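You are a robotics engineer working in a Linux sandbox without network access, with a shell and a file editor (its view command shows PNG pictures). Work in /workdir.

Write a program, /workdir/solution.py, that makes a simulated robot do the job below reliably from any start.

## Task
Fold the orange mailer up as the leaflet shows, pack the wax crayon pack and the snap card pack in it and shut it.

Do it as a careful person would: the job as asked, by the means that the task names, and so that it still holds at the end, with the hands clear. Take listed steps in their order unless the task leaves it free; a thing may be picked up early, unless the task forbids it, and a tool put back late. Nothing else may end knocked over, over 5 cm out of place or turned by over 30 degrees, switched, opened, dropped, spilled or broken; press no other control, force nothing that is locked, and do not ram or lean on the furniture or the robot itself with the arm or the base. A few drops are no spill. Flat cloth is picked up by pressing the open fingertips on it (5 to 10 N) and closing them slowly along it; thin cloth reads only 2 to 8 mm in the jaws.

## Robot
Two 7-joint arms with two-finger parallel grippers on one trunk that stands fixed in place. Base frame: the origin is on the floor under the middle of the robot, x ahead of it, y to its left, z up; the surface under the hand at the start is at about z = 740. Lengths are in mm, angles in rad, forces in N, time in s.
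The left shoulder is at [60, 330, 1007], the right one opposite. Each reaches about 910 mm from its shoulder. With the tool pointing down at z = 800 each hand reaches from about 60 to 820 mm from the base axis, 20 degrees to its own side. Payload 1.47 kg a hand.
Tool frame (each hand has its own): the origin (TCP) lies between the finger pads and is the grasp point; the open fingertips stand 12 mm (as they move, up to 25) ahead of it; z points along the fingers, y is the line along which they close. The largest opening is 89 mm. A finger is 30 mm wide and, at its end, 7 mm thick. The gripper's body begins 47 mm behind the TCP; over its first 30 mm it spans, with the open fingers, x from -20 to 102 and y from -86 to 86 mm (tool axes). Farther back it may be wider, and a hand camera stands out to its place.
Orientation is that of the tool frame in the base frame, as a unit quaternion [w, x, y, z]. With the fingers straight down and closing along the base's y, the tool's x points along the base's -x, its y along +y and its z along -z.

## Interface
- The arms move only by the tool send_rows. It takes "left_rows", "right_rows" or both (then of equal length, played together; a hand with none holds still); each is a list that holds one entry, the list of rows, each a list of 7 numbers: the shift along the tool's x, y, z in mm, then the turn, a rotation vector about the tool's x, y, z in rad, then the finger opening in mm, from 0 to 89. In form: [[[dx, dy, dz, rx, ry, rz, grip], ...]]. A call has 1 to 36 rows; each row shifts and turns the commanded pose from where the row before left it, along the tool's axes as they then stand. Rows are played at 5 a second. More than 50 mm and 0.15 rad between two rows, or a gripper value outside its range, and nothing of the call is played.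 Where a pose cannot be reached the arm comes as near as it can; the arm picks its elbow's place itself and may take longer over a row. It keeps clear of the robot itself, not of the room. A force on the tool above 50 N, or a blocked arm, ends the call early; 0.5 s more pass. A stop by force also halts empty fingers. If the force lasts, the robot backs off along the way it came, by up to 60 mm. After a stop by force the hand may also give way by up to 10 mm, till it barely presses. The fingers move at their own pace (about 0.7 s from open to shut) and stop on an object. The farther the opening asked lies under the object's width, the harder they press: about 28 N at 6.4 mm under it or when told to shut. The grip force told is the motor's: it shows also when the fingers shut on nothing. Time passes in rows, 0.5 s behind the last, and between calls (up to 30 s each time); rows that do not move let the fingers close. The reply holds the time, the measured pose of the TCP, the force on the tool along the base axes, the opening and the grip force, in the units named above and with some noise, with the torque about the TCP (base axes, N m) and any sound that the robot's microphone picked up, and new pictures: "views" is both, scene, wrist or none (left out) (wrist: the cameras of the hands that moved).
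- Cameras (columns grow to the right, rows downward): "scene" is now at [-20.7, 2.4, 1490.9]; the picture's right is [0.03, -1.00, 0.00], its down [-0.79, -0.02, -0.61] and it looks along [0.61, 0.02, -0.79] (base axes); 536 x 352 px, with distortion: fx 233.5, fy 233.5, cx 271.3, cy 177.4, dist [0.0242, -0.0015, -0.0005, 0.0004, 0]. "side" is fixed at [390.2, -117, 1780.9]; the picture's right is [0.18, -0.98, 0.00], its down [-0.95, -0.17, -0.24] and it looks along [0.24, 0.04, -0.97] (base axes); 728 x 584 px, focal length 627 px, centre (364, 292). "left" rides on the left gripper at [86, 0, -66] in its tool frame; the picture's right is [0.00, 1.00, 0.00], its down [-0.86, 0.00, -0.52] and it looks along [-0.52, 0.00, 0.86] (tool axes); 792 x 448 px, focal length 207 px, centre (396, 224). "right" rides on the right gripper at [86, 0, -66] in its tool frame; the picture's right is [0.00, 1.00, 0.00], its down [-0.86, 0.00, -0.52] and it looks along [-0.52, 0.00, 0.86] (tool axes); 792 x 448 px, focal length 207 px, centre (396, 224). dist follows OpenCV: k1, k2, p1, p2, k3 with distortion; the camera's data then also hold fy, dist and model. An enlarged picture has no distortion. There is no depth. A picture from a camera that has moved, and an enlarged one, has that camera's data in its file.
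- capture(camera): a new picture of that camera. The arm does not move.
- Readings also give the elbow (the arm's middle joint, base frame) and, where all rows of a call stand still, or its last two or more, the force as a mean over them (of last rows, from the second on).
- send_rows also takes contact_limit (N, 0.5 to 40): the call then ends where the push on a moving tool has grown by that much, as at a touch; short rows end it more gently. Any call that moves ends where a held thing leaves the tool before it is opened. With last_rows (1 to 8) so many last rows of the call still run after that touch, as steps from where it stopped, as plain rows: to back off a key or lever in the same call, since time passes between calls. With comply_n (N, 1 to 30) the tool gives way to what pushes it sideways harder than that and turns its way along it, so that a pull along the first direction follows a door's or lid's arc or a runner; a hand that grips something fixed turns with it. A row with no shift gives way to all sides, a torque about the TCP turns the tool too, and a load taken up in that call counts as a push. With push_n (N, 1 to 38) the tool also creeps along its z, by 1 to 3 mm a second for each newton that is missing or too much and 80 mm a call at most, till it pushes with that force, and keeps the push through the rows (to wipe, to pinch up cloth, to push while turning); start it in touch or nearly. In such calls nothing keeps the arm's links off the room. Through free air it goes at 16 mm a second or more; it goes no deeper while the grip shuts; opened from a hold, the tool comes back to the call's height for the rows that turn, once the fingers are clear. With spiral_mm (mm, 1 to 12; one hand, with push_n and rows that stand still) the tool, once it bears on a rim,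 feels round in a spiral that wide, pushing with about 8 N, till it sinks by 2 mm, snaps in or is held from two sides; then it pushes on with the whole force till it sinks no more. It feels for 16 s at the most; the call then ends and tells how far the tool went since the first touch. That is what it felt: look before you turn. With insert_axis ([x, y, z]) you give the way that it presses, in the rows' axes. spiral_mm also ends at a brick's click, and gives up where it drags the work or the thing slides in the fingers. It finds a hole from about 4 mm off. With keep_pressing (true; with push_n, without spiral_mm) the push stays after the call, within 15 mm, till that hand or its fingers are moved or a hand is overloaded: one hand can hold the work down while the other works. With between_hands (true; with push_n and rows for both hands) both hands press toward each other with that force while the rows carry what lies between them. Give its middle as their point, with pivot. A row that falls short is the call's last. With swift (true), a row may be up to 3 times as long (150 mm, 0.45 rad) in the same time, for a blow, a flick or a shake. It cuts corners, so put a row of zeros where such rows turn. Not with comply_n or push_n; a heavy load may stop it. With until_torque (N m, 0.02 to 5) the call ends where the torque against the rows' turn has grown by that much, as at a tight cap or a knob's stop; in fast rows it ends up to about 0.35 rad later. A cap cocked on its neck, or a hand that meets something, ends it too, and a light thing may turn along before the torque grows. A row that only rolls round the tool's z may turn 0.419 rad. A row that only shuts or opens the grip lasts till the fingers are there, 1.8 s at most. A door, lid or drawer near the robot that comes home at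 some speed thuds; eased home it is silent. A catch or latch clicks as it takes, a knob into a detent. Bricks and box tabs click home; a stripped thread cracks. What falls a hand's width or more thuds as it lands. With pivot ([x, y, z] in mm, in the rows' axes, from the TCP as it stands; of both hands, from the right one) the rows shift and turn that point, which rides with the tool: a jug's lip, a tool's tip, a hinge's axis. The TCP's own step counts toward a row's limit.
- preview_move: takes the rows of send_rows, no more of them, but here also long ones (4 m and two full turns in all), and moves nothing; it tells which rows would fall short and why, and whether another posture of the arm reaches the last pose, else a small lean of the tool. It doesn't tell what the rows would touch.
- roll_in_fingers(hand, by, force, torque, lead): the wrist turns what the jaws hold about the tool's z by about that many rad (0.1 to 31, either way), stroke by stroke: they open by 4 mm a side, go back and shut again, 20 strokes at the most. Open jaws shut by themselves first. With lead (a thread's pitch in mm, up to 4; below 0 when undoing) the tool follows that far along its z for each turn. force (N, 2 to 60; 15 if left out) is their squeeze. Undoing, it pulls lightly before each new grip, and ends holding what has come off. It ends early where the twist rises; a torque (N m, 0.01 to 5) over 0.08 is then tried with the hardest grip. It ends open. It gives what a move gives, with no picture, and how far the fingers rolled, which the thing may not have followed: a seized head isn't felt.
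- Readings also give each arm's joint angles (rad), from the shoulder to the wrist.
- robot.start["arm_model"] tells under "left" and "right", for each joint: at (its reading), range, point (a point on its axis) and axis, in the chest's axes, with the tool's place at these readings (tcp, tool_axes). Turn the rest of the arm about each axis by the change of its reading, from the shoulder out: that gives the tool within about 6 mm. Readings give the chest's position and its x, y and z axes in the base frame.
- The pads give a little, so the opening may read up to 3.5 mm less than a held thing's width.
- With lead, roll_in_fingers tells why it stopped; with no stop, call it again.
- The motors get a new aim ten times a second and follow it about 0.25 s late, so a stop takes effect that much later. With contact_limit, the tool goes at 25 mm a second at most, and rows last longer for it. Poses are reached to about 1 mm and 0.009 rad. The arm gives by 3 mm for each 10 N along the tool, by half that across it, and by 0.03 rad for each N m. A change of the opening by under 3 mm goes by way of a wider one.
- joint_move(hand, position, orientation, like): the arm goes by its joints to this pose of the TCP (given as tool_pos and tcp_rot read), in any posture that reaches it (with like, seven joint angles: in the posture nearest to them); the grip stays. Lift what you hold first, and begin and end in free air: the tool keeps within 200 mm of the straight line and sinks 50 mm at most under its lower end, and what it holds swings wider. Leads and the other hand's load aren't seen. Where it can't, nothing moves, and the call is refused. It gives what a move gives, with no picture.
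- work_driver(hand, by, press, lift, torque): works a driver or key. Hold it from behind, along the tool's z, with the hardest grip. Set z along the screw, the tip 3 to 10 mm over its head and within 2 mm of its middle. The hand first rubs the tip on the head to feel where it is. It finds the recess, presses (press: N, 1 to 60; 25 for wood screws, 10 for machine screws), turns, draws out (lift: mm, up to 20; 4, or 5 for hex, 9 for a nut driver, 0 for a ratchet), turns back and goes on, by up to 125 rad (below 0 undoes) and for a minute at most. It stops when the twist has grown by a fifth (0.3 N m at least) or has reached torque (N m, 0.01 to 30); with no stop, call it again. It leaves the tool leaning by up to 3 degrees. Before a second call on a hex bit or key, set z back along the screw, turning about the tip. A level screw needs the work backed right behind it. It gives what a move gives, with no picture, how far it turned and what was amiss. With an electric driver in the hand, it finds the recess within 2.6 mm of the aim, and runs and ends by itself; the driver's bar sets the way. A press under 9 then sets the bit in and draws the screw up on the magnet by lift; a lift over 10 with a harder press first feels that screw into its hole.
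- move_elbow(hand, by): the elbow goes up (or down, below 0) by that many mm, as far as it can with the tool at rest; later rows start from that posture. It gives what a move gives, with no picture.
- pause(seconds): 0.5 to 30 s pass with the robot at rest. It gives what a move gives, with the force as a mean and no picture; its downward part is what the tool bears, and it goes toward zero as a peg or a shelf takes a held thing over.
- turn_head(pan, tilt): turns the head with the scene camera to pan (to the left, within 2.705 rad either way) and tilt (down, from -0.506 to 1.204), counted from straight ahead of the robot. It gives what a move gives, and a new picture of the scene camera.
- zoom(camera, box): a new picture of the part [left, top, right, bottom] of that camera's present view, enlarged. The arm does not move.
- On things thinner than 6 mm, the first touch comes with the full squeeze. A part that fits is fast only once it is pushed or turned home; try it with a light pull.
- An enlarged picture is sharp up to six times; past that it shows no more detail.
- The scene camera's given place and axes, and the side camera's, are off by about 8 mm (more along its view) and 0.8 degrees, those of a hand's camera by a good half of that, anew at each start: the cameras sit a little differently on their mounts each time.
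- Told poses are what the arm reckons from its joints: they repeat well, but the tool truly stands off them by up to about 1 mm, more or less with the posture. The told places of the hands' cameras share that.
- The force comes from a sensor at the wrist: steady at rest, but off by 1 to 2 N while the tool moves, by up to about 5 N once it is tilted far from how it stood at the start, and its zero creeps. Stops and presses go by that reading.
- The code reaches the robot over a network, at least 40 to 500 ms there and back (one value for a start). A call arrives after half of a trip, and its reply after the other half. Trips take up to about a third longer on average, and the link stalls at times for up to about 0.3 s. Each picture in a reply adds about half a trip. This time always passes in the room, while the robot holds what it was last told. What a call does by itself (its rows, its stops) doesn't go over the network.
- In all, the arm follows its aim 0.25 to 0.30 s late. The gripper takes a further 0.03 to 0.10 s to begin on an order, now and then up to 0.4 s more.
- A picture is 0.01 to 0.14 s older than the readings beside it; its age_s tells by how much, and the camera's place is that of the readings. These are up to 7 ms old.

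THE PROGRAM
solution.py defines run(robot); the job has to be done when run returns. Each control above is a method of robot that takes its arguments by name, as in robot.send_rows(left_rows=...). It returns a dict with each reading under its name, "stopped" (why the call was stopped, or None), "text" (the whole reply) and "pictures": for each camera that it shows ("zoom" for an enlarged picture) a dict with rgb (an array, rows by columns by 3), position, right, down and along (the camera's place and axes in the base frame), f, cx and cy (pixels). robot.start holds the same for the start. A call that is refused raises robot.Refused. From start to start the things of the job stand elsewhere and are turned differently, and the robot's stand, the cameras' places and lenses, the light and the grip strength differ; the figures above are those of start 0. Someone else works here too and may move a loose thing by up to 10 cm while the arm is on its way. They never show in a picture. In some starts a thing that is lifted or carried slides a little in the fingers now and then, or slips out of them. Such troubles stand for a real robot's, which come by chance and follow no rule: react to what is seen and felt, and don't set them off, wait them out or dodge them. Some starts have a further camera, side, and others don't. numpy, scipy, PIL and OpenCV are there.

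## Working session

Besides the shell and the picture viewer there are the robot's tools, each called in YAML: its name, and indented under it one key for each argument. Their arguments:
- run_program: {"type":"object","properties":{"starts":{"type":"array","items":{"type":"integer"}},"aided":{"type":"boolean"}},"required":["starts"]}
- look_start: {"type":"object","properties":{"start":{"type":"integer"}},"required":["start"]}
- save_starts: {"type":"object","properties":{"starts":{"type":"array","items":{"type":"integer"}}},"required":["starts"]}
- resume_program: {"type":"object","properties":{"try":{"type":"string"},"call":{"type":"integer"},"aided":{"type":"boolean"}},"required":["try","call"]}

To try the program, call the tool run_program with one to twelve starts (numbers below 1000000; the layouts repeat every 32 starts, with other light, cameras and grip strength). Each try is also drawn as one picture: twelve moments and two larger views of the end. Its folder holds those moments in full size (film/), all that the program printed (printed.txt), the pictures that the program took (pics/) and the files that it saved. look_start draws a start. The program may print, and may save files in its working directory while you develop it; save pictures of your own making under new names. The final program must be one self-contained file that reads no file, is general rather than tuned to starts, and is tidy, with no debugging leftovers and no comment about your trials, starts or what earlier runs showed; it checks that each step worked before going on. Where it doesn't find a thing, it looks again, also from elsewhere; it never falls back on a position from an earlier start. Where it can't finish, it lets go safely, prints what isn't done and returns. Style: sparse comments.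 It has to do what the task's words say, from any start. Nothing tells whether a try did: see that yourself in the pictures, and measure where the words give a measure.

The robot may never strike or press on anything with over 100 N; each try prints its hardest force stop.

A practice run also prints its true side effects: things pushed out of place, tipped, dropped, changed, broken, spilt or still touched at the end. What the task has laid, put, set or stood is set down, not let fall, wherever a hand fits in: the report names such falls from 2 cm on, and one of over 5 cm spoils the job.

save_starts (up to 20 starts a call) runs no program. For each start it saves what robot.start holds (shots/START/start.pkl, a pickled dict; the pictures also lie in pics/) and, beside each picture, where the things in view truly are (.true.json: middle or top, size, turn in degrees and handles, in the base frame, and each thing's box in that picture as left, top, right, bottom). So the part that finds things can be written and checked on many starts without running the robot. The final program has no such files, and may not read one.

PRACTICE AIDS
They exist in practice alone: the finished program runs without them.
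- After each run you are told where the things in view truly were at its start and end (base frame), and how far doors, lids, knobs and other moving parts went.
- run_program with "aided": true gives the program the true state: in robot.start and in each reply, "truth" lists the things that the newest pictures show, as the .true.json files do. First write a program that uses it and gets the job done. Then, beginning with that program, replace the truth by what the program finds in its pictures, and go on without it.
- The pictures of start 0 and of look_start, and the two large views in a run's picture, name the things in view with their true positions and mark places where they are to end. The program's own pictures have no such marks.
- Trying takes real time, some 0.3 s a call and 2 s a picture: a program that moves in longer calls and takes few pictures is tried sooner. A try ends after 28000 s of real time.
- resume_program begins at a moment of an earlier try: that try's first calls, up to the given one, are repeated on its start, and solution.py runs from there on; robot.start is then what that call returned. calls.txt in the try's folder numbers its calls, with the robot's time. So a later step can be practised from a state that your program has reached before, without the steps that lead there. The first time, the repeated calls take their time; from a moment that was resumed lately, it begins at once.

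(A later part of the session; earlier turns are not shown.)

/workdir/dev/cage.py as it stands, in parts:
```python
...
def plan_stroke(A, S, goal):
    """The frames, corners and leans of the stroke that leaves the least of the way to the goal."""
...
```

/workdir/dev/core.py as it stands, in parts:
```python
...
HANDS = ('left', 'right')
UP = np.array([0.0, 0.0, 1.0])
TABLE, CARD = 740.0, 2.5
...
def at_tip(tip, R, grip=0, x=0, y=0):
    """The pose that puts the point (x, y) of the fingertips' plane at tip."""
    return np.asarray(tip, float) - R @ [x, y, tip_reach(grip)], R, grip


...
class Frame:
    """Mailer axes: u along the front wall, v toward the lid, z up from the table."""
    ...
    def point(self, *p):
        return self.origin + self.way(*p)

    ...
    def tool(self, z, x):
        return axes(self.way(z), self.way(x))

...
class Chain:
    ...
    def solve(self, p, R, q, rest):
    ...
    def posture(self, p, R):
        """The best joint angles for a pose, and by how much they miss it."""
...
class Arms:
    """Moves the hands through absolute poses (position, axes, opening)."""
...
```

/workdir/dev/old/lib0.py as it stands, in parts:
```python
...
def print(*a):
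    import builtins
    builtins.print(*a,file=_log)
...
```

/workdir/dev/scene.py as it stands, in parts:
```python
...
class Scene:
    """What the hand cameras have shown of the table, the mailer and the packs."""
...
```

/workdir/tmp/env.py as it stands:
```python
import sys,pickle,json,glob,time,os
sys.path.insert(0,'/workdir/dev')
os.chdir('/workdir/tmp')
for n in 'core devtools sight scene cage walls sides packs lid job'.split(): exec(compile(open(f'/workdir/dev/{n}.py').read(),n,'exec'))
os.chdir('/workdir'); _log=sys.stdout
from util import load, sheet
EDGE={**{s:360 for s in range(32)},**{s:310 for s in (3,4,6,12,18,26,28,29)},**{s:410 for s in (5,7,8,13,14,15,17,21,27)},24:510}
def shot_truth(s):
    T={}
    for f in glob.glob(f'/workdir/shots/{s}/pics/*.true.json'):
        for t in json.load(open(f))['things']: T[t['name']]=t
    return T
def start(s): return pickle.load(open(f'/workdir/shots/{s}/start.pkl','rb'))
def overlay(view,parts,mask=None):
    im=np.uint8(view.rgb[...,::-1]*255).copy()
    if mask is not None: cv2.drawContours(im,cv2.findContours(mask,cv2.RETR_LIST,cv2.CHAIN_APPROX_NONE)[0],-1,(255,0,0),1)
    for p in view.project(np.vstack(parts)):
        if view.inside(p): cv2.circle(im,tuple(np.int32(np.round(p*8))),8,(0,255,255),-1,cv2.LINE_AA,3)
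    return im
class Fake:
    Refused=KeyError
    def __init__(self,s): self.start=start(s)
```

run_program:
  starts: [3,12,14,20,21,24]
  aided: true

```text
start 3: the program ran to its end; ended at 393 s after 231 calls; force stops 0; side effects: none; picture: runs/042_start3/film.png
truly, at the start (base frame, mm): orange mailer middle [602.0, 76.0, 741.0], turned 70.0 degrees; wax crayon pack middle [543.0, 352.0, 749.0], turned -143.0 degrees; orange mailer inside top [598.0, 77.0, 743.0], turned 70.0 degrees; snap card pack middle [508.0, -317.0, 749.0], turned -172.0 degrees; orange mailer left inner wall middle [537.0, -107.0, 741.0], turned to 0.0 degrees (shut 90.0, open 0.0); orange mailer left wall top middle [548.0, -75.0, 741.0], turned to 0.0 degrees (shut 90.0, open 0.0); orange mailer lid middle [438.0, 135.0, 741.0], turned to -0.0 degrees (shut 90.0, open 0.0); orange mailer left outer wall middle [560.0, -42.0, 741.0], turned to -0.0 degrees (shut 90.0, open 0.0); orange mailer right lid wing middle [473.0, 234.0, 741.0], turned to 0.0 degrees (shut 90.0, open 0.0); orange mailer tuck flap middle [360.0, 162.0, 741.0], turned to -0.0 degrees (shut 90.0, open 0.0); orange mailer left back ear middle [482.0, -3.0, 741.0], turned to 0.0 degrees (shut 90.0, open 0.0); orange mailer back wall middle [519.0, 106.0, 741.0], turned to -0.0 degrees (shut 90.0, open 0.0); orange mailer right back ear middle [559.0, 213.0, 741.0], turned to 0.0 degrees (shut 90.0, open 0.0); orange mailer left front ear middle [645.0, -62.0, 741.0], turned to -0.0 degrees (shut 90.0, open 0.0); orange mailer left lid wing middle [402.0, 36.0, 741.0], turned to 0.0 degrees (shut 90.0, open 0.0); orange mailer right outer wall middle [644.0, 194.0, 741.0], turned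 to -0.0 degrees (shut 90.0, open 0.0)
truly, at the end (base frame, mm): orange mailer middle [457.0, 1.0, 741.0], turned -90.0 degrees; wax crayon pack middle [543.0, 352.0, 749.0], turned -143.0 degrees; orange mailer inside top [461.0, 1.0, 743.0], turned -90.0 degrees; snap card pack middle [591.0, -410.0, 749.0], turned 180.0 degrees; orange mailer left lid wing middle [569.0, 106.0, 833.0], turned to 1.4 degrees (shut 90.0, open 0.0); orange mailer right lid wing middle [569.0, -105.0, 832.0], turned to 0.4 degrees (shut 90.0, open 0.0); orange mailer left inner wall middle [457.0, 195.0, 742.0], turned to -0.0 degrees (shut 90.0, open 0.0); orange mailer right inner wall middle [456.0, -193.0, 742.0], turned to -0.0 degrees (shut 90.0, open 0.0); orange mailer left wall top middle [457.0, 161.0, 742.0], turned to 0.0 degrees (shut 90.0, open 0.0); orange mailer right wall top middle [456.0, -159.0, 742.0], turned to -0.0 degrees (shut 90.0, open 0.0); orange mailer left back ear middle [534.0, 109.0, 769.0], turned to -43.0 degrees (shut 90.0, open 0.0); orange mailer right back ear middle [492.0, -92.0, 775.0], turned to 82.3 degrees (shut 90.0, open 0.0); orange mailer left outer wall middle [457.0, 126.0, 742.0], turned to 0.0 degrees (shut 90.0, open 0.0); orange mailer right outer wall middle [456.0, -124.0, 742.0], turned to 0.0 degrees (shut 90.0, open 0.0); orange mailer left front ear middle [417.0, 90.0, 777.0], turned to 91.3 degrees (shut 90.0, open 0.0); orange mailer right front ear middle [417.0, -90.0, 777.0], turned to 88.6 degrees (shut 90.0, open 0.0)
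truly, parts that move: orange mailer left inner wall turns from 90 (shut) to 0 (open) degrees: 0 at the start, 0 to 0 on the way, -0 at the end; orange mailer left wall top turns from 90 (shut) to 0 (open) degrees: 0 at the start, 0 to 0.1 on the way, 0 at the end; orange mailer lid turns from 90 (shut) to 0 (open) degrees: -0 at the start, -95.5 to 0.7 on the way, -51.8 at the end; orange mailer left outer wall turns from 90 (shut) to 0 (open) degrees: -0 at the start, -0.4 to 0.6 on the way, 0 at the end; orange mailer right lid wing turns from 90 (shut) to 0 (open) degrees: 0 at the start, 0 to 0.5 on the way, 0.4 at the end; orange mailer tuck flap turns from 90 (shut) to 0 (open) degrees: -0 at the start, -0 to 0.1 on the way, 0 at the end; orange mailer left back ear turns from 90 (shut) to 0 (open) degrees: 0 at the start, -75.7 to 0.5 on the way, -43 at the end; orange mailer back wall turns from 90 (shut) to 0 (open) degrees: -0 at the start, -0.1 to 160.3 on the way, 82.5 at the end
Stopped: failed to fold in the ears. Not done: fold in the ears, roll in the side walls, pack both packs, shut the lid.

start 12: the program ran to its end; ended at 482 s after 232 calls; force stops 2, the hardest at 50 N; side effects: none; picture: runs/042_start12/film.png
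truly, at the start (base frame, mm): orange mailer middle [455.0, 10.0, 741.0], turned -96.0 degrees; wax crayon pack middle [595.0, 227.0, 749.0], turned -168.0 degrees; orange mailer inside top [459.0, 9.0, 743.0], turned -96.0 degrees; snap card pack middle [594.0, -278.0, 749.0], turned 143.0 degrees; orange mailer right inner wall middle [436.0, -184.0, 741.0], turned to 0.0 degrees (shut 90.0, open 0.0); orange mailer right wall top middle [439.0, -149.0, 741.0], turned to 0.0 degrees (shut 90.0, open 0.0); orange mailer right outer wall middle [443.0, -115.0, 741.0], turned to -0.0 degrees (shut 90.0, open 0.0); orange mailer right back ear middle [530.0, -113.0, 741.0], turned to 0.0 degrees (shut 90.0, open 0.0); orange mailer right lid wing middle [619.0, -112.0, 741.0], turned to 0.0 degrees (shut 90.0, open 0.0); orange mailer right front ear middle [358.0, -96.0, 741.0], turned to -0.0 degrees (shut 90.0, open 0.0); orange mailer back wall middle [543.0, 1.0, 741.0], turned to -0.0 degrees (shut 90.0, open 0.0); orange mailer lid middle [629.0, -8.0, 741.0], turned to -0.0 degrees (shut 90.0, open 0.0); orange mailer front wall middle [368.0, 18.0, 741.0], turned to 0.0 degrees (shut 90.0, open 0.0); bell ornament middle [530.0, 961.0, 769.0], turned -90.0 degrees; orange mailer tuck flap middle [711.0, -16.0, 741.0], turned to -0.0 degrees (shut 90.0, open 0.0); orange mailer left back ear middle [553.0, 115.0, 741.0], turned to 0.0 degrees (shut 90.0, open 0.0)
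truly, at the end (base frame, mm): orange mailer middle [456.0, 3.0, 741.0], turned -90.0 degrees; wax crayon pack middle [652.0, 410.0, 749.0], turned -180.0 degrees; orange mailer inside top [460.0, 3.0, 743.0], turned -90.0 degrees; snap card pack middle [596.0, -410.0, 749.0], turned 180.0 degrees; orange mailer left lid wing middle [562.0, 108.0, 836.0], turned to 0.1 degrees (shut 90.0, open 0.0); orange mailer right lid wing middle [563.0, -102.0, 836.0], turned to 1.1 degrees (shut 90.0, open 0.0); orange mailer left inner wall middle [456.0, 197.0, 742.0], turned to -0.0 degrees (shut 90.0, open 0.0); orange mailer right inner wall middle [457.0, -191.0, 742.0], turned to 0.0 degrees (shut 90.0, open 0.0); orange mailer left wall top middle [456.0, 163.0, 742.0], turned to 0.0 degrees (shut 90.0, open 0.0); orange mailer right wall top middle [457.0, -157.0, 742.0], turned to 0.0 degrees (shut 90.0, open 0.0); orange mailer left back ear middle [532.0, 111.0, 770.0], turned to -43.3 degrees (shut 90.0, open 0.0); orange mailer right back ear middle [532.0, -105.0, 770.0], turned to -43.7 degrees (shut 90.0, open 0.0); orange mailer left outer wall middle [456.0, 128.0, 742.0], turned to 0.0 degrees (shut 90.0, open 0.0); orange mailer left front ear middle [383.0, 115.0, 769.0], turned to -26.0 degrees (shut 90.0, open 0.0); orange mailer right outer wall middle [457.0, -122.0, 742.0], turned to 0.0 degrees (shut 90.0, open 0.0); orange mailer right front ear middle [419.0, -85.0, 776.0], turned to 94.4 degrees (shut 90.0, open 0.0)
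truly, parts that move: orange mailer right inner wall turns from 90 (shut) to 0 (open) degrees: 0 at the start, 0 to 0 on the way, 0 at the end; orange mailer right wall top turns from 90 (shut) to 0 (open) degrees: 0 at the start, 0 to 0.1 on the way, 0 at the end; orange mailer right outer wall turns from 90 (shut) to 0 (open) degrees: -0 at the start, -0.4 to 0.6 on the way, 0 at the end; orange mailer right back ear turns from 90 (shut) to 0 (open) degrees: 0 at the start, -76.5 to 0.3 on the way, -43.7 at the end; orange mailer right lid wing turns from 90 (shut) to 0 (open) degrees: 0 at the start, 0 to 1.4 on the way, 1.1 at the end; orange mailer right front ear turns from 90 (shut) to 0 (open) degrees: -0 at the start, -49.1 to 159.2 on the way, 94.4 at the end; orange mailer back wall turns from 90 (shut) to 0 (open) degrees: -0 at the start, -0 to 160.5 on the way, 86 at the end; orange mailer lid turns from 90 (shut) to 0 (open) degrees: -0 at the start, -94.8 to 0.7 on the way, -51.1 at the end
slide the mailer into place: stopped in row 16 (left hand): the force on the tool passed its limit at 50 N (the readings are from after the stop); the commanded pose is now the measured one
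slide the mailer into place: stopped in row 9 (left hand): the force on the tool passed its limit at 50 N (the readings are from after the stop); the commanded pose is now the measured one
Stopped: failed to fold in the ears. Not done: fold in the ears, roll in the side walls, pack both packs, shut the lid.

start 14: the program ran to its end; ended at 328 s after 183 calls; force stops 0; side effects: none; picture: runs/042_start14/film.png
truly, at the start (base frame, mm): orange mailer middle [572.0, 85.0, 741.0], turned -89.0 degrees; wax crayon pack middle [723.0, 440.0, 749.0], turned -125.0 degrees; orange mailer inside top [576.0, 85.0, 743.0], turned -89.0 degrees; snap card pack middle [698.0, -98.0, 749.0], turned 90.0 degrees; orange mailer right front ear middle [487.0, -31.0, 741.0], turned to -0.0 degrees (shut 90.0, open 0.0); orange mailer right inner wall middle [575.0, -109.0, 741.0], turned to 0.0 degrees (shut 90.0, open 0.0); orange mailer right wall top middle [574.0, -74.0, 741.0], turned to 0.0 degrees (shut 90.0, open 0.0); orange mailer right outer wall middle [574.0, -40.0, 741.0], turned to -0.0 degrees (shut 90.0, open 0.0); orange mailer front wall middle [484.0, 84.0, 741.0], turned to 0.0 degrees (shut 90.0, open 0.0); orange mailer right back ear middle [660.0, -28.0, 741.0], turned to 0.0 degrees (shut 90.0, open 0.0); orange mailer back wall middle [660.0, 87.0, 741.0], turned to -0.0 degrees (shut 90.0, open 0.0); orange mailer right lid wing middle [748.0, -17.0, 741.0], turned to 0.0 degrees (shut 90.0, open 0.0); orange mailer left front ear middle [483.0, 199.0, 741.0], turned to -0.0 degrees (shut 90.0, open 0.0); orange mailer left outer wall middle [570.0, 210.0, 741.0], turned to -0.0 degrees (shut 90.0, open 0.0); orange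 mailer lid middle [746.0, 88.0, 741.0], turned to -0.0 degrees (shut 90.0, open 0.0); orange mailer left back ear middle [657.0, 202.0, 741.0], turned to 0.0 degrees (shut 90.0, open 0.0)
truly, at the end (base frame, mm): orange mailer middle [483.0, -3.0, 741.0], turned -90.0 degrees; wax crayon pack middle [723.0, 440.0, 749.0], turned -125.0 degrees; orange mailer inside top [487.0, -3.0, 743.0], turned -90.0 degrees; snap card pack middle [590.0, -410.0, 749.0], turned 0.0 degrees; orange mailer right lid wing middle [590.0, -108.0, 836.0], turned to 0.1 degrees (shut 90.0, open 0.0); orange mailer left lid wing middle [589.0, 102.0, 836.0], turned to 1.1 degrees (shut 90.0, open 0.0); orange mailer right inner wall middle [484.0, -197.0, 742.0], turned to -0.0 degrees (shut 90.0, open 0.0); orange mailer left inner wall middle [482.0, 191.0, 742.0], turned to 0.0 degrees (shut 90.0, open 0.0); orange mailer right wall top middle [484.0, -163.0, 742.0], turned to -0.0 degrees (shut 90.0, open 0.0); orange mailer left wall top middle [482.0, 157.0, 742.0], turned to 0.0 degrees (shut 90.0, open 0.0); orange mailer right back ear middle [559.0, -112.0, 770.0], turned to -42.1 degrees (shut 90.0, open 0.0); orange mailer left back ear middle [558.0, 106.0, 770.0], turned to -41.7 degrees (shut 90.0, open 0.0); orange mailer right outer wall middle [484.0, -128.0, 742.0], turned to 0.0 degrees (shut 90.0, open 0.0); orange mailer right front ear middle [445.0, -92.0, 776.0], turned to 93.5 degrees (shut 90.0, open 0.0); orange mailer left outer wall middle [483.0, 122.0, 742.0], turned to 0.0 degrees (shut 90.0, open 0.0); orange mailer left front ear middle [409.0, 109.0, 769.0], turned to -25.1 degrees (shut 90.0, open 0.0)
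truly, parts that move: orange mailer right front ear turns from 90 (shut) to 0 (open) degrees: -0 at the start, -49.9 to 160.8 on the way, 93.5 at the end; orange mailer right inner wall turns from 90 (shut) to 0 (open) degrees: 0 at the start, 0 to 0 on the way, -0 at the end; orange mailer right wall top turns from 90 (shut) to 0 (open) degrees: 0 at the start, 0 to 0 on the way, -0 at the end; orange mailer right outer wall turns from 90 (shut) to 0 (open) degrees: -0 at the start, -0 to 0.2 on the way, 0 at the end; orange mailer front wall turns from 90 (shut) to 0 (open) degrees: 0 at the start, 0 to 152.4 on the way, 77.1 at the end; orange mailer right back ear turns from 90 (shut) to 0 (open) degrees: 0 at the start, -74.7 to 0.1 on the way, -42.1 at the end; orange mailer back wall turns from 90 (shut) to 0 (open) degrees: -0 at the start, -0.1 to 159.9 on the way, 85.8 at the end; orange mailer right lid wing turns from 90 (shut) to 0 (open) degrees: 0 at the start, 0 to 0.1 on the way, 0.1 at the end
Stopped: failed to fold in the ears. Not done: fold in the ears, roll in the side walls, pack both packs, shut the lid.

start 20: the program ran to its end; ended at 405 s after 201 calls; force stops 0; side effects: none; picture: runs/042_start20/film.png
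truly, at the start (base frame, mm): orange mailer middle [576.0, 120.0, 741.0], turned 32.0 degrees; wax crayon pack middle [664.0, 316.0, 749.0], turned 6.0 degrees; orange mailer inside top [574.0, 123.0, 743.0], turned 32.0 degrees; snap card pack middle [576.0, -232.0, 749.0], turned 30.0 degrees; orange mailer tuck flap middle [440.0, 339.0, 741.0], turned to -0.0 degrees (shut 90.0, open 0.0)
truly, at the end (base frame, mm): orange mailer middle [456.0, -3.0, 741.0], turned -91.0 degrees; wax crayon pack middle [650.0, 410.0, 749.0], turned 0.0 degrees; orange mailer inside top [460.0, -3.0, 743.0], turned -91.0 degrees; snap card pack middle [593.0, -412.0, 749.0], turned 0.0 degrees; orange mailer right lid wing middle [562.0, -110.0, 835.0], turned to 0.1 degrees (shut 90.0, open 0.0); orange mailer left lid wing middle [564.0, 100.0, 836.0], turned to 1.0 degrees (shut 90.0, open 0.0); orange mailer right inner wall middle [453.0, -198.0, 742.0], turned to -0.1 degrees (shut 90.0, open 0.0); orange mailer left inner wall middle [458.0, 191.0, 742.0], turned to 0.0 degrees (shut 90.0, open 0.0); orange mailer right wall top middle [454.0, -163.0, 742.0], turned to -0.0 degrees (shut 90.0, open 0.0); orange mailer left wall top middle [458.0, 156.0, 742.0], turned to 0.1 degrees (shut 90.0, open 0.0); orange mailer right back ear middle [530.0, -113.0, 770.0], turned to -42.5 degrees (shut 90.0, open 0.0); orange mailer left back ear middle [533.0, 104.0, 770.0], turned to -42.0 degrees (shut 90.0, open 0.0); orange mailer right outer wall middle [454.0, -128.0, 742.0], turned to 0.1 degrees (shut 90.0, open 0.0); orange mailer right front ear middle [414.0, -92.0, 777.0], turned to 90.9 degrees (shut 90.0, open 0.0); orange mailer left front ear middle [387.0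, 112.0, 769.0], turned to -13.1 degrees (shut 90.0, open 0.0); orange mailer left outer wall middle [457.0, 122.0, 742.0], turned to 0.0 degrees (shut 90.0, open 0.0)
truly, parts that move: orange mailer tuck flap turns from 90 (shut) to 0 (open) degrees: -0 at the start, -1 to 0.1 on the way, -0.9 at the end; orange mailer left lid wing turns from 90 (shut) to 0 (open) degrees: 0 at the start, 0 to 1.4 on the way, 1 at the end; orange mailer lid turns from 90 (shut) to 0 (open) degrees: -0 at the start, -94.6 to 0.7 on the way, -51.2 at the end; orange mailer left back ear turns from 90 (shut) to 0 (open) degrees: 0 at the start, -74.9 to 0.6 on the way, -42 at the end; orange mailer back wall turns from 90 (shut) to 0 (open) degrees: -0 at the start, -0.1 to 160 on the way, 85.2 at the end; orange mailer right lid wing turns from 90 (shut) to 0 (open) degrees: 0 at the start, 0 to 0.1 on the way, 0.1 at the end; orange mailer left outer wall turns from 90 (shut) to 0 (open) degrees: -0 at the start, -0.6 to 0.1 on the way, 0 at the end; orange mailer left wall top turns from 90 (shut) to 0 (open) degrees: 0 at the start, 0 to 0.1 on the way, 0.1 at the end
Stopped: failed to fold in the ears. Not done: fold in the ears, roll in the side walls, pack both packs, shut the lid.

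start 21: the program ran to its end; ended at 363 s after 204 calls; force stops 0; side effects: none; picture: runs/042_start21/film.png
truly, at the start (base frame, mm): orange mailer middle [663.0, 182.0, 741.0], turned 109.0 degrees; wax crayon pack middle [510.0, 526.0, 749.0], turned -161.0 degrees; orange mailer inside top [659.0, 180.0, 743.0], turned 109.0 degrees; snap card pack middle [584.0, -147.0, 749.0], turned -88.0 degrees; orange mailer right back ear middle [544.0, 262.0, 741.0], turned to 0.0 degrees (shut 90.0, open 0.0); orange mailer right lid wing middle [463.0, 224.0, 741.0], turned to 0.0 degrees (shut 90.0, open 0.0); orange mailer right inner wall middle [600.0, 365.0, 741.0], turned to 0.0 degrees (shut 90.0, open 0.0); orange mailer right wall top middle [611.0, 333.0, 741.0], turned to 0.0 degrees (shut 90.0, open 0.0); orange mailer right outer wall middle [622.0, 300.0, 741.0], turned to -0.0 degrees (shut 90.0, open 0.0); orange mailer back wall middle [580.0, 153.0, 741.0], turned to -0.0 degrees (shut 90.0, open 0.0); orange mailer lid middle [498.0, 125.0, 741.0], turned to -0.0 degrees (shut 90.0, open 0.0); orange mailer right front ear middle [708.0, 319.0, 741.0], turned to -0.0 degrees (shut 90.0, open 0.0); orange mailer tuck flap middle [420.0, 98.0, 741.0], turned to -0.0 degrees (shut 90.0, open 0.0); orange mailer front wall middle [746.0, 210.0, 741.0], turned to 0.0 degrees (shut 90.0, open 0.0); orange mailer left lid wing middle [532.0, 25.0, 741.0], turned to 0.0 degrees (shut 90.0, open 0.0); orange mailer left back ear middle [619.0, 45.0, 741.0], turned to 0.0 degrees (shut 90.0, open 0.0)
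truly, at the end (base frame, mm): orange mailer middle [488.0, 6.0, 741.0], turned -88.0 degrees; wax crayon pack middle [510.0, 526.0, 749.0], turned -161.0 degrees; orange mailer inside top [492.0, 6.0, 743.0], turned -88.0 degrees; snap card pack middle [590.0, -411.0, 749.0], turned 180.0 degrees; orange mailer left lid wing middle [596.0, 115.0, 833.0], turned to 1.3 degrees (shut 90.0, open 0.0); orange mailer right lid wing middle [603.0, -95.0, 833.0], turned to 1.0 degrees (shut 90.0, open 0.0); orange mailer left inner wall middle [481.0, 200.0, 742.0], turned to -0.0 degrees (shut 90.0, open 0.0); orange mailer right inner wall middle [494.0, -188.0, 742.0], turned to 0.0 degrees (shut 90.0, open 0.0); orange mailer left wall top middle [482.0, 166.0, 742.0], turned to -0.1 degrees (shut 90.0, open 0.0); orange mailer right wall top middle [493.0, -154.0, 742.0], turned to 0.0 degrees (shut 90.0, open 0.0); orange mailer left back ear middle [561.0, 117.0, 769.0], turned to -41.6 degrees (shut 90.0, open 0.0); orange mailer left outer wall middle [483.0, 131.0, 742.0], turned to 0.1 degrees (shut 90.0, open 0.0); orange mailer right back ear middle [527.0, -86.0, 775.0], turned to 81.6 degrees (shut 90.0, open 0.0); orange mailer left front ear middle [444.0, 93.0, 777.0], turned to 93.9 degrees (shut 90.0, open 0.0); orange mailer right outer wall middle [492.0, -119.0, 742.0], turned to 0.0 degrees (shut 90.0, open 0.0); orange mailer right front ear middle [450.0, -85.0, 777.0], turned to 89.5 degrees (shut 90.0, open 0.0)
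truly, parts that move: orange mailer right back ear turns from 90 (shut) to 0 (open) degrees: 0 at the start, -74.2 to 142.7 on the way, 81.6 at the end; orange mailer right lid wing turns from 90 (shut) to 0 (open) degrees: 0 at the start, 0 to 1.4 on the way, 1 at the end; orange mailer right inner wall turns from 90 (shut) to 0 (open) degrees: 0 at the start, 0 to 0 on the way, 0 at the end; orange mailer right wall top turns from 90 (shut) to 0 (open) degrees: 0 at the start, 0 to 0.1 on the way, 0 at the end; orange mailer right outer wall turns from 90 (shut) to 0 (open) degrees: -0 at the start, -0.8 to 0.5 on the way, 0 at the end; orange mailer back wall turns from 90 (shut) to 0 (open) degrees: -0 at the start, -0.1 to 159.8 on the way, 82.1 at the end; orange mailer lid turns from 90 (shut) to 0 (open) degrees: -0 at the start, -93.6 to 0.7 on the way, -50.5 at the end; orange mailer right front ear turns from 90 (shut) to 0 (open) degrees: -0 at the start, -27.9 to 157.8 on the way, 89.5 at the end
Stopped: failed to fold in the ears. Not done: fold in the ears, roll in the side walls, pack both packs, shut the lid.

start 24: the program ran to its end; ended at 622 s after 374 calls; force stops 0; side effects: none; picture: runs/042_start24/film.png
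truly, at the start (base frame, mm): orange mailer middle [677.0, 116.0, 741.0], turned 92.0 degrees; wax crayon pack middle [714.0, 483.0, 749.0], turned 83.0 degrees; orange mailer inside top [673.0, 116.0, 743.0], turned 92.0 degrees; snap card pack middle [845.0, -157.0, 749.0], turned 58.0 degrees; orange mailer right lid wing middle [499.0, 216.0, 741.0], turned to 0.0 degrees (shut 90.0, open 0.0); orange mailer right back ear middle [587.0, 229.0, 741.0], turned to -0.0 degrees (shut 90.0, open 0.0); orange mailer right inner wall middle [671.0, 310.0, 741.0], turned to 0.0 degrees (shut 90.0, open 0.0); orange mailer right wall top middle [672.0, 276.0, 741.0], turned to 0.0 degrees (shut 90.0, open 0.0); orange mailer right outer wall middle [673.0, 241.0, 741.0], turned to -0.0 degrees (shut 90.0, open 0.0); orange mailer lid middle [502.0, 111.0, 741.0], turned to -0.0 degrees (shut 90.0, open 0.0); orange mailer tuck flap middle [420.0, 109.0, 741.0], turned to -0.0 degrees (shut 90.0, open 0.0); orange mailer back wall middle [589.0, 114.0, 741.0], turned to -0.0 degrees (shut 90.0, open 0.0); orange mailer right front ear middle [760.0, 233.0, 741.0], turned to -0.0 degrees (shut 90.0, open 0.0)
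truly, at the end (base frame, mm): orange mailer middle [557.0, 5.0, 741.0], turned -88.0 degrees; wax crayon pack middle [551.0, 3.0, 771.0], turned -88.0 degrees; orange mailer inside top [561.0, 6.0, 743.0], turned -88.0 degrees; snap card pack middle [553.0, 5.0, 752.0], turned 2.0 degrees; orange mailer left wall top middle [554.0, 96.0, 805.0], turned to 85.8 degrees (shut 90.0, open 0.0); orange mailer right wall top middle [560.0, -85.0, 805.0], turned to 84.5 degrees (shut 90.0, open 0.0); orange mailer left outer wall middle [554.0, 99.0, 773.0], turned to 89.6 degrees (shut 90.0, open 0.0); orange mailer left back ear middle [586.0, 97.0, 772.0], turned to 89.5 degrees (shut 90.0, open 0.0); orange mailer left lid wing middle [558.0, 88.0, 779.0], turned to 89.0 degrees (shut 90.0, open 0.0); orange mailer left inner wall middle [555.0, 92.0, 774.0], turned to 93.5 degrees (shut 90.0, open 0.0); orange mailer right outer wall middle [560.0, -88.0, 773.0], turned to 89.6 degrees (shut 90.0, open 0.0); orange mailer right back ear middle [592.0, -84.0, 772.0], turned to 89.5 degrees (shut 90.0, open 0.0); orange mailer left front ear middle [523.0, 95.0, 772.0], turned to 89.5 degrees (shut 90.0, open 0.0); orange mailer right lid wing middle [563.0, -77.0, 779.0], turned to 89.0 degrees (shut 90.0, open 0.0); orange mailer right inner wall middle [560.0, -81.0, 774.0], turned to 94.8 degrees (shut 90.0, open 0.0); orange mailer right front ear middle [528.0, -86.0, 772.0], turned to 89.5 degrees (shut 90.0, open 0.0)
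truly, parts that move: orange mailer right lid wing turns from 90 (shut) to 0 (open) degrees: 0 at the start, -0.1 to 93.6 on the way, 89 at the end; orange mailer right back ear turns from 90 (shut) to 0 (open) degrees: -0 at the start, -72.5 to 143.3 on the way, 89.5 at the end; orange mailer right inner wall turns from 90 (shut) to 0 (open) degrees: 0 at the start, -0.2 to 110.5 on the way, 94.8 at the end; orange mailer right wall top turns from 90 (shut) to 0 (open) degrees: 0 at the start, -0.3 to 92.5 on the way, 84.5 at the end; orange mailer right outer wall turns from 90 (shut) to 0 (open) degrees: -0 at the start, -1.1 to 90.4 on the way, 89.6 at the end; orange mailer lid turns from 90 (shut) to 0 (open) degrees: -0 at the start, -95.2 to 93.3 on the way, 93.3 at the end; orange mailer tuck flap turns from 90 (shut) to 0 (open) degrees: -0 at the start, -18.7 to 125 on the way, 86.1 at the end; orange mailer back wall turns from 90 (shut) to 0 (open) degrees: -0 at the start, -0.3 to 159.3 on the way, 88.9 at the end
The mailer is folded, packed and shut.
```

```bash
cd /workdir; for s in 14 12 21; do echo == $s; grep -v "^ pack\|^ glance\|^hold\|^MARK move\|^grasp\|^park\|^down c.. \|^aim 15\|^ blank\|^pinch" runs/042_start$s/log.txt | cut -c1-150 | head -40 | tail -n +4; done
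```

```text
== 14
moved [494. -40.] -12 c37 L[-150 75 -1] F[0 0 0] R[150 -73 0] F[2 0 2] e2 | 496,-39,742 y-12 t0 | 
 look [491.3 -39.3 -12.6] 0.000 err [-2.7 -0.3 0.4] 
MARK slide the mailer into place call 42 t=66 494,-39,742 y-13 t0 | 
lifted c50 R[-32 -132 13] F[0 0 0] | 495,-40,741 y-13 t0 | FW=26
aim 161 reached 150 c55 R[-32 -23 23] F[-4 -10 12] e6 | 495,-39,741 y-13 t0 | FW=149 LFE=-35 RFE=-35
aim 163 reached 154 c57 R[-31 -21 21] F[-4 -8 11] e5 | 495,-39,741 y-13 t0 | FW=152 LFE=-49 RFE=-49
aim 161 reached 154 c59 R[-31 -21 21] F[-2 -7 8] e4 | 495,-39,741 y-13 t0 | 
aim 160 reached 153 c61 R[-31 -22 22] F[-2 -6 7] e4 | 496,-39,741 y-13 t0 | 
 look [490.2 -37.7 -12.9] 0.000 err [-2.8 0.3 0.1] 
MARK fold up the front wall call 67 t=109 493,-38,742 y-13 t0 | FW=90 LFE=-25 RFE=-25
 look [496.8 0. 3.7] 0.000 err [-3.2 0. -0.3] 
MARK slide the mailer into place call 80 t=124 500,0,742 y4 t0 | 
lifted c90 L[-20 165 28] F[0 -1 0] | 501,1,741 y4 t0 | BW=38
aim 168 reached 150 c94 L[-18 24 25] F[-4 12 19] e11 | 502,-1,741 y4 t0 | BW=145 LBE=-24 RBE=-24 lid=-80
aim 176 reached 159 c96 L[-18 21 19] F[-2 9 18] e10 | 503,-1,741 y4 t0 | BW=155 LBE=-58 RBE=-58 lid=-90
aim 181 reached 163 c98 L[-18 19 17] F[-4 9 20] e11 | 503,-1,741 y4 t0 | BW=159 LBE=-72 RBE=-72 lid=-94
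aim 182 reached 163 c100 L[-18 19 17] F[-5 10 22] e11 | 503,-1,741 y4 t0 | 
aim 183 reached 163 c102 L[-17 19 17] F[-5 10 22] e11 | 503,-1,741 y4 t0 | 
 look [498.3 -1.4 3.3] 0.000 err [-2.7 0.6 -0.7] 
MARK fold up the back wall call 109 t=179 501,-2,742 y4 t0 | BW=88 LBE=-42 RBE=-42 lid=-50
 look [481.7 -3.4 -89.9] 0.000 err [-1.3 -0.4 0.1] 
MARK slide the mailer into place call 122 t=197 483,-3,741 y-90 t0 | BW=85
e160 c132 R[60 -30 23] F[1 0 0] | 484,-4,741 y-90 t0 | FW=82 RFE=161
e160 c136 R[60 30 22] F[1 0 0] | 484,-4,741 y-90 t0 | RFE=92
 search 0.009
 look [481.6 -3.5 -89.8] 0.000 err [-1.4 -0.5 0.2] RFE=46(92)
MARK fold in the ears call 143 t=241 483,-3,741 y-90 t0 | 
e160 c152 R[60 -30 23] F[1 1 0] | 484,-4,741 y-90 t0 | FW=78 RFE=158
e160 c156 R[60 30 22] F[1 0 0] | 484,-4,741 y-90 t0 | RFE=94
 search 0.009
 look [481.4 -3.5 -89.8] 0.000 err [-1.6 -0.5 0.2] RFE=67(94)
MARK fold in the ears call 163 t=285 483,-3,741 y-90 t0 | 
e160 c172 R[60 -29 23] F[1 0 0] | 484,-4,741 y-90 t0 | RFE=157
e160 c176 R[59 29 22] F[0 -1 0] | 484,-4,741 y-90 t0 | RFE=94
 search 0.009
 look [481.7 -3.6 -89.8] 0.000 err [-1.3 -0.6 0.2] RFE=86(94)
MARK fold in the ears call 183 t=328 483,-3,741 y-90 t0 | 
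== 12
stroke 36 [(-149.5, -74.5), (149.5, 74.5)] 0 0
STOP 54 stopped in row 16 (left hand): the force on the tool passed its limit at 50 N (the readings are from after the stop); the commanded pose is no
SNAG slide the mailer into place stopped in row 16 (left hand): the force on the tool passed its limit at 50 N (the readings are from after the stop);
 search 0.397
 look [429.2 140.4 250.1] 0.000 err [-0.8 0.4 0.1] 
MARK slide the mailer into place call 62 t=111 430,140,741 y-110 t0 | 
stroke 24 [(-149.5, -74.5), (149.5, 74.5)] 0 0
STOP 70 stopped in row 9 (left hand): the force on the tool passed its limit at 50 N (the readings are from after the stop); the commanded pose is now
SNAG slide the mailer into place stopped in row 9 (left hand): the force on the tool passed its limit at 50 N (the readings are from after the stop); 
 search 0.444
 look [430.1 151.9 232.7] 0.000 err [-1.9 -0.1 -0.3] 
MARK slide the mailer into place call 78 t=142 432,152,742 y-127 t0 | 
stroke 19 [(-149.5, -74.5), (149.5, 74.5)] 0 0
moved [396. 165.] -168 c86 L[-149 -74 0] F[-2 0 4] R[150 75 0] F[0 0 0] | 397,165,742 y-167 t0 | 
 look [394.5 164.8 -167.1] 0.000 err [-1.5 -0.2 -0.1] 
MARK slide the mailer into place call 91 t=170 396,165,742 y-167 t0 | 
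lifted c99 L[-32 -132 13] F[0 -1 0] | 397,166,741 y-167 t0 | FW=26
aim 160 reached 152 c104 L[-32 -21 22] F[0 -8 11] e5 | 397,165,741 y-167 t0 | FW=151 LFE=-44 RFE=-44
aim 161 reached 153 c106 L[-32 -21 22] F[0 -6 10] e4 | 397,165,741 y-167 t0 | LFE=-47 RFE=-47
aim 160 reached 153 c108 L[-32 -21 22] F[0 -6 9] e4 | 397,165,741 y-167 t0 | 
 look [393.9 162.2 -167. ] 0.000 err [-2.1 -0.8 0. ] 
MARK fold up the front wall call 116 t=223 396,163,742 y-167 t0 | FW=91 LFE=-26 RFE=-26
 look [399.2 0.4 -183.9] 0.000 err [-1.8 0.4 0.1] 
MARK slide the mailer into place call 129 t=242 401,0,742 y176 t0 | 
lifted c139 R[-20 166 28] F[0 0 0] | 402,-1,741 y176 t0 | BW=38
aim 168 reached 154 c143 R[-19 23 22] F[-4 12 22] e8 | 403,1,741 y176 t0 | BW=150 LBE=-39 RBE=-39 lid=-84
aim 176 reached 162 c145 R[-18 20 17] F[-3 10 20] e8 | 403,1,741 y176 t0 | BW=159 LBE=-72 RBE=-72 lid=-94
aim 178 reached 163 c147 R[-18 20 17] F[-5 11 24] e9 | 403,1,741 y176 t0 | LBE=-75 RBE=-75
aim 180 reached 163 c149 R[-18 20 17] F[-4 11 23] e10 | 403,1,741 y176 t0 | 
aim 181 reached 163 c151 R[-18 20 16] F[-5 12 27] e10 | 403,1,741 y176 t0 | 
 look [400.3 1.5 -183.8] 0.000 err [-1.7 -0.5 0.2] 
MARK fold up the back wall call 158 t=307 402,2,742 y176 t0 | BW=89 LBE=-43 RBE=-43 lid=-51
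 look [453.8 2.7 -89.8] 0.000 err [-1.2 -0.3 0.2] 
MARK slide the mailer into place call 171 t=331 455,3,741 y-90 t0 | BW=86
e160 c181 R[60 -28 22] F[1 1 0] | 456,3,741 y-90 t0 | FW=83 RFE=159
e160 c185 R[60 30 22] F[1 0 0] | 456,3,741 y-90 t0 | RFE=92
 search 0.008
== 21
moved [496. 40.] -168 c38 L[149 -74 0] F[0 0 0] R[-84 245 0] F[-1 1 2] | 501,36,742 y-170 t0 | 
 look [498.2 38.1 -170.5] 0.000 err [-1.8 1.1 -0.5] 
MARK slide the mailer into place call 43 t=68 500,37,742 y-170 t0 | 
lifted c51 L[-32 -133 12] F[-1 0 0] | 501,37,741 y-170 t0 | FW=22
aim 160 reached 151 c56 L[-31 -21 24] F[-3 -5 12] e6 | 503,32,741 y-171 t0 | LFE=-20 RFE=-20
aim 162 reached 152 c58 L[-31 -21 23] F[-3 -5 13] e6 | 503,32,741 y-171 t0 | FW=145 LFE=-24 RFE=-24
aim 162 reached 152 c60 L[-31 -20 23] F[-3 -5 12] e6 | 503,32,741 y-171 t0 | 
aim 162 reached 153 c62 L[-31 -20 22] F[-3 -5 12] e6 | 503,32,741 y-171 t0 | LFE=-28 RFE=-28
 look [498.8 33.6 -171.1] 0.000 err [-2.2 1.6 -0.1] LFE=-7(-12)
MARK fold up the front wall call 68 t=109 501,32,742 y-171 t0 | FW=87 LFE=-12 RFE=-12
 look [499. 2.5 -183.6] 0.000 err [-2. 1.5 0.4] LFE=-6(-12)
MARK slide the mailer into place call 81 t=123 501,1,742 y176 t0 | FW=87
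lifted c91 R[-20 165 28] F[-1 0 0] | 502,0,741 y176 t0 | BW=38
aim 168 reached 151 c95 R[-16 23 24] F[-4 13 20] e11 | 504,4,741 y177 t0 | BW=146 LBE=-27 RBE=-27 lid=-79
aim 176 reached 160 c97 R[-16 20 19] F[-3 9 17] e10 | 504,4,741 y177 t0 | BW=156 LBE=-61 RBE=-61 lid=-90
aim 180 reached 163 c99 R[-16 19 17] F[-5 10 21] e11 | 504,4,741 y177 t0 | BW=160 LBE=-73 RBE=-73 lid=-93
aim 182 reached 163 c101 R[-16 19 17] F[-5 10 21] e11 | 504,4,741 y177 t0 | 
aim 182 reached 163 c103 R[-16 19 17] F[-4 10 22] e12 | 504,4,741 y177 t0 | 
 look [501.5 2.5 -183. ] 0.000 err [-1.5 -1.5 -0. ] 
MARK fold up the back wall call 110 t=174 503,4,742 y177 t0 | BW=88 LBE=-41 RBE=-41 lid=-50
 look [484.2 3.4 -90. ] 0.000 err [-0.8 -0.6 -0. ] 
MARK slide the mailer into place call 123 t=192 485,4,741 y-90 t0 | BW=84 FW=87
e160 c133 R[59 -29 22] F[0 0 1] | 486,3,741 y-90 t0 | FW=79 RFE=158
e160 c137 R[60 30 22] F[0 -1 1] | 489,7,741 y-88 t0 | BW=81 RBE=143 RFE=90
 look [486.9 6.4 -87.8] 0.000 err [-1.1 0.4 0.2] RBE=90(82)
MARK fold in the ears call 144 t=234 488,6,741 y-88 t0 | RBE=82
e160 c153 L[60 -30 22] F[0 0 0] | 489,7,741 y-88 t0 | LFE=159
e160 c157 L[59 30 22] F[1 -1 -1] | 489,7,741 y-88 t0 | LFE=90
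 search 0.008
 look [486.3 5.3 -87.8] 0.000 err [-0.7 -0.7 0.2] RBE=90(82) LFE=49(90)
MARK fold in the ears call 164 t=276 487,6,741 y-88 t0 | 
e160 c173 L[60 -30 23] F[0 0 0] | 489,7,741 y-88 t0 | FW=75 LFE=158
e160 c177 L[60 29 22] F[0 -1 -1] | 489,7,741 y-88 t0 | LFE=93
 search 0.008
 look [485.7 5.3 -87.9] 0.000 err [-1.3 -0.7 0.1] RBE=90(82) LFE=80(93)
MARK fold in the ears call 184 t=319 487,6,741 y-88 t0 | 
e160 c193 L[60 -30 22] F[0 0 0] | 489,7,741 y-88 t0 | LFE=158
```

```bash
cd /workdir && grep -n "^down\|^STOP\|^stroke" runs/042_start12/log.txt | cut -c1-170 | head -8; sed -n 52,56p runs/042_start12/calls.txt | cut -c1-400; ls runs/042_start12/film; grep -v "^ pack\|^ glance\|^hold\|^MARK move\|^grasp\|^park\|^aim\|^ blank\|^pinch\|^ look\|^MARK slide" runs/042_start24/log.txt | cut -c1-150
```

```text
20:stroke 36 [(-149.5, -74.5), (149.5, 74.5)] 0 0
22:down c52 L[-158 -82 0] F[-1 -2 5] R[158 83 0] F[0 -1 4] e2 | 455,10,741 y-96 t0 | 
23:STOP 54 stopped in row 16 (left hand): the force on the tool passed its limit at 50 N (the readings are from after the stop); the commanded pose is now the measured on
30:stroke 24 [(-149.5, -74.5), (149.5, 74.5)] 0 0
32:down c68 L[-158 -83 0] F[0 -1 6] e2 R[158 83 0] F[2 -1 4] | 430,140,741 y-110 t0 | 
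33:STOP 70 stopped in row 9 (left hand): the force on the tool passed its limit at 50 N (the readings are from after the stop); the commanded pose is now the measured one
40:stroke 19 [(-149.5, -74.5), (149.5, 74.5)] 0 0
42:down c84 L[-157 -83 0] F[1 -2 6] e2 R[158 83 0] F[2 -1 4] | 432,152,742 y-127 t0 | 
52 93.1 s send_rows
53 94.9 s send_rows
54 98.9 s send_rows
55 100.7 s send_rows
56 102.5 s send_rows
00_0s.png
01_23s.png
02_44s.png
03_70s.png
04_95s.png
05_120s.png
06_163s.png
07_206s.png
08_257s.png
09_322s.png
10_403s.png
11_482s.png
edge 511.0
stroke 22 [(149.5, -74.5), (-149.5, 74.5)] 0 25
down c35 L[158 -83 0] F[0 1 3] e2 R[-158 82 2] F[0 0 2] | 677,116,741 y92 t0 | 
moved [649.2 73.6] 161 c37 L[150 -75 0] F[-1 -2 3] R[-150 75 2] F[2 2 3] | 648,74,741 y160 t0 | 
stroke 12 [(149.5, -74.5), (-85, 245.5)] 0 0
down c48 L[157 -82 0] F[1 0 4] e2 R[-93 253 0] F[2 1 3] | 647,74,742 y160 t0 | 
moved [628.7 40.7] 186 c50 L[150 -75 -1] F[1 -2 0] R[-86 246 0] F[0 2 2] | 623,32,742 y-178 t0 | 
stroke 7 [(149.5, -74.5), (-85, 245.5)] 0 25
down c61 L[157 -83 -2] F[0 0 0] R[-94 253 2] F[1 0 2] | 622,30,742 y-178 t0 | 
moved [597. 40.] -168 c63 L[149 -74 -1] F[0 0 0] R[-85 246 2] F[0 0 0] | 601,36,742 y-170 t0 | 
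lifted c76 L[-32 -132 13] F[0 0 0] | 603,37,741 y-170 t0 | FW=22 RFE=8
MARK fold up the front wall call 93 t=147 603,31,742 y-171 t0 | FW=88 LFE=-13 RFE=-13
lifted c116 R[-20 165 28] F[0 0 0] | 603,0,741 y176 t0 | BW=37
MARK fold up the back wall call 135 t=216 605,4,741 y177 t0 | BW=87 LBE=-40 RBE=-40 lid=-50
e160 c158 R[60 -30 22] F[1 0 0] | 588,1,741 y-90 t0 | FW=78 RFE=158
e160 c162 R[59 29 22] F[0 -1 0] | 591,5,741 y-88 t0 | BW=82 RBE=143 RFE=90
MARK fold in the ears call 169 t=276 589,5,742 y-88 t0 | RBE=81
e160 c178 L[60 -30 23] F[1 0 0] | 591,5,741 y-88 t0 | LFE=160
e160 c182 L[60 29 22] F[1 -1 -1] | 591,5,741 y-88 t0 | LFE=91
 search 0.008
MARK fold in the ears call 189 t=317 589,5,742 y-88 t0 | 
e160 c198 L[60 -30 23] F[1 0 0] | 591,5,741 y-88 t0 | LFE=159
e160 c202 L[60 30 22] F[1 -1 1] | 596,1,741 y-91 t0 | LBE=140 LFE=94
MARK fold in the ears call 209 t=360 594,2,741 y-91 t0 | LBE=80 LFE=90
nudged c233 L[55 215 134] F[0 -1 0] | 517,0,741 y-91 t0 | BW=89 TF=-19 lid=-46
open c235 L[126 -15 88] F[1 0 0] o48.0 | 517,0,741 y-91 t0 | BW=83 LBE=88 LI=4 LO=81 LT=5
g30 c237 L[81 -15 21] F[-1 -1 1] o29.2 | 517,0,741 y-91 t0 | LI=66 LO=89 LT=91
g0 c238 L[89 -16 29] F[-2 -1 -7] e3 o9.5 | 517,0,743 y-91 t1 | LI=110 LT=70
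down c239 L[90 -15 26] F[5 -10 15] e7 o9.5 | 517,0,741 y-91 t0 | 
down c240 L[90 -14 26] F[6 -13 22] e11 o9.5 | 518,0,741 y-91 t0 | 
down c241 L[90 -13 25] F[6 -13 26] e14 o9.5 | 518,0,741 y-91 t0 | LI=105 LT=75
SOUND 242 heard: click, click
down c242 L[90 -12 23] F[7 -12 28] e16 o9.5 | 518,0,741 y-91 t0 | LI=100 LT=80
top c244 L[87 -14 66] F[4 -8 19] e9 | 518,0,741 y-91 t0 | LI=94 LT=87
MARK roll in the side walls call 250 t=426 517,-1,741 y-91 t0 | 
open c258 R[125 -15 89] F[1 0 0] o48.0 | 518,-1,741 y-91 t0 | RBE=88 RI=4 RO=82 RT=5
g30 c260 R[81 -16 22] F[-1 0 1] o30.5 | 518,-1,741 y-91 t0 | RI=62 RO=90 RT=92
g0 c261 R[90 -16 29] F[-1 0 -7] e3 o9.2 | 518,-2,743 y-91 t1 | RI=110 RT=70
down c262 R[90 -15 26] F[6 -8 12] e7 o9.2 | 519,-2,741 y-91 t0 | 
down c263 R[90 -14 26] F[8 -11 20] e11 o9.5 | 519,-2,741 y-91 t0 | 
down c264 R[90 -14 26] F[9 -13 27] e14 o9.5 | 519,-1,741 y-91 t0 | 
SOUND 265 heard: click, click
down c265 R[90 -13 24] F[10 -14 30] e16 o9.5 | 520,-1,741 y-91 t0 | RI=100 RT=80
top c267 R[88 -14 66] F[3 -6 17] e9 | 520,-1,741 y-91 t0 | RI=95 RT=85
MARK roll in the side walls call 273 t=468 518,-1,741 y-91 t0 | 
put c300 R[1 4 12] F[0 0 0] o63.2 | 557,1,741 y-90 t0 | 
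MARK pack the snap card pack call 307 t=511 557,1,741 y-90 t0 | 
put c321 L[1 4 28] F[0 0 0] o59.2 | 557,1,741 y-90 t0 | 
MARK pack the wax crayon pack call 328 t=539 557,1,741 y-90 t0 | 
upright c342 L[-111 57 129] F[0 0 0] o2.8 R[111 57 129] F[0 -1 0] o2.8 | 554,0,743 y-90 t3 | lid=2
folded c343 L[-80 28 130] F[-2 0 0] o2.8 R[80 28 130] F[2 1 0] o2.8 | 554,-1,744 y-89 t3 | LW=92 RW=94
lowered c344 L[-82 -12 88] F[-3 0 2] o2.8 R[81 -11 86] F[3 -1 0] o2.8 | 552,0,742 y-90 t1 | RW=90
held c353 L[42 74 54] F[0 1 4] R[212 -51 177] F[0 0 0] o30.0 | 551,1,741 y-90 t0 | BW=88 LW=88 lid=50
over c361 L[42 74 52] F[0 1 1] R[48 -72 154] F[0 -1 0] | 551,4,741 y-91 t0 | TF=47 lid=51
f128 c362 L[40 76 53] F[-1 4 1] e2 R[47 -48 102] F[1 -6 4] | 556,6,741 y-89 t0 | TF=125 lid=57
k1 c363 L[43 77 48] F[-1 4 4] e4 R[47 -52 97] F[-1 -3 2] | 557,6,741 y-88 t0 | TF=116
k2 c364 L[46 78 44] F[-2 1 8] e6 R[48 -56 91] F[0 -3 0] | 557,6,741 y-88 t0 | TF=112 lid=60
k3 c365 L[48 79 39] F[-3 0 10] e8 R[48 -60 86] F[-1 -3 -1] | 557,6,741 y-88 t0 | TF=106 lid=65
free c367 L[-11 107 151] F[0 0 0] R[178 -82 108] F[0 -1 0] | 557,5,741 y-88 t0 | TF=102
top c369 L[-1 -36 63] F[0 -1 3] R[-178 -82 108] F[0 0 0] | 557,5,741 y-88 t0 | TF=86 lid=93
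MARK shut the lid call 374 t=622 557,5,741 y-88 t0 | 
DONE
```

View /workdir/runs/042_start12/film/04_95s.png

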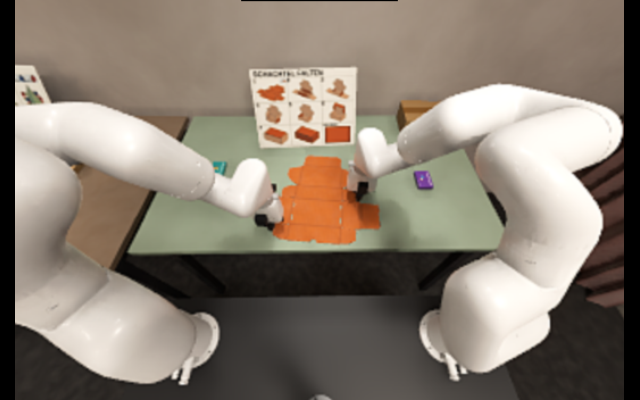

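```bash
cd /workdir && python3 - <<'P'
exec(open('/workdir/tmp/env.py').read())
r=Fake(12); A=Arms(r); S=Scene(A); S.edge=310; S.values=np.r_[454,10,-96,np.zeros(16)]
fr,co,le=plan_stroke(A,S,Frame([396,165,TABLE],-168))
mid=fr[len(fr)//2]; q={}
for i,G in enumerate(fr):
    s='%d %s %.0f'%(i,G.origin[:2].round(),G.yaw)
    for h in HANDS:
        spot,way=co[h]; away=np.sign((mid.point(*spot,0)-A.chains[h].points[0])@mid.way(0,1,0))
        p,R,_=at_tip(G.point(*spot,0),G.tool(-UP,[0,away,0])); c=A.chains[h]
        q[h]=c.posture(p,R)[0] if i==0 else c.solve(p,R,q[h],q[h])[0]
        s+=' %s %s x%s q%s'%(h[0],p[:2].round(),R[:2,0].round(1),q[h].round(1))
    if i%4==0: print(s)
P
```

```text
0 [454.  10.] -96 l [396. 166.] x[ 1.  -0.1] q[ 0.5  0.1 -0.   2.6  0.   0.4  0.3] r [ 512. -146.] x[ 1.  -0.1] q[ 0.4  0.4 -0.1  2.2  0.   0.6  0.5]
4 [443.  63.] -96 l [385. 220.] x[ 1.  -0.1] q[ 0.4  0.  -0.1  2.7  0.   0.4  0.2] r [502. -93.] x[ 1.  -0.1] q[ 0.5  0.4 -0.   2.1  0.   0.6  0.6]
8 [433. 117.] -96 l [374. 273.] x[ 1.  -0.1] q[ 0.3 -0.  -0.1  2.8 -0.   0.4  0.1] r [491. -40.] x[ 1.  -0.1] q[ 0.6  0.5 -0.   2.   0.   0.6  0.7]
12 [432. 137.] -106 l [402. 301.] x[ 1.  -0.3] q[ 0.3  0.  -0.2  2.7  0.   0.4 -0.2] r [461. -27.] x[ 1.  -0.3] q[ 0.7  0.4 -0.   2.1  0.   0.6  0.9]
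16 [435. 146.] -120 l [446. 313.] x[ 0.9 -0.5] q[ 0.2  0.1 -0.2  2.6  0.1  0.4 -0.5] r [425. -21.] x[ 0.9 -0.5] q[ 0.8  0.4 -0.1  2.2  0.1  0.6  1.2]
20 [441. 154.] -134 l [491. 313.] x[ 0.7 -0.7] q[ 0.2  0.3 -0.1  2.4  0.1  0.5 -0.8] r [392.  -6.] x[ 0.7 -0.7] q[ 0.9  0.3 -0.1  2.3  0.1  0.5  1.5]
24 [448. 160.] -147 l [534. 303.] x[ 0.5 -0.8] q[ 0.1  0.4 -0.1  2.2  0.1  0.6 -1. ] r [363.  16.] x[ 0.5 -0.8] q[ 1.   0.3 -0.1  2.3  0.1  0.5  1.8]
28 [457. 164.] -161 l [574. 283.] x[ 0.3 -0.9] q[ 0.1  0.5 -0.   2.1  0.   0.6 -1.2] r [340.  45.] x[ 0.3 -0.9] q[ 1.1  0.4 -0.2  2.3  0.1  0.5  2.1]
32 [435. 165.] -168 l [566. 269.] x[ 0.2 -1. ] q[ 0.1  0.4  0.   2.1 -0.   0.6 -1.2] r [305.  61.] x[ 0.2 -1. ] q[ 1.2  0.3 -0.2  2.3  0.1  0.5  2.3]
```

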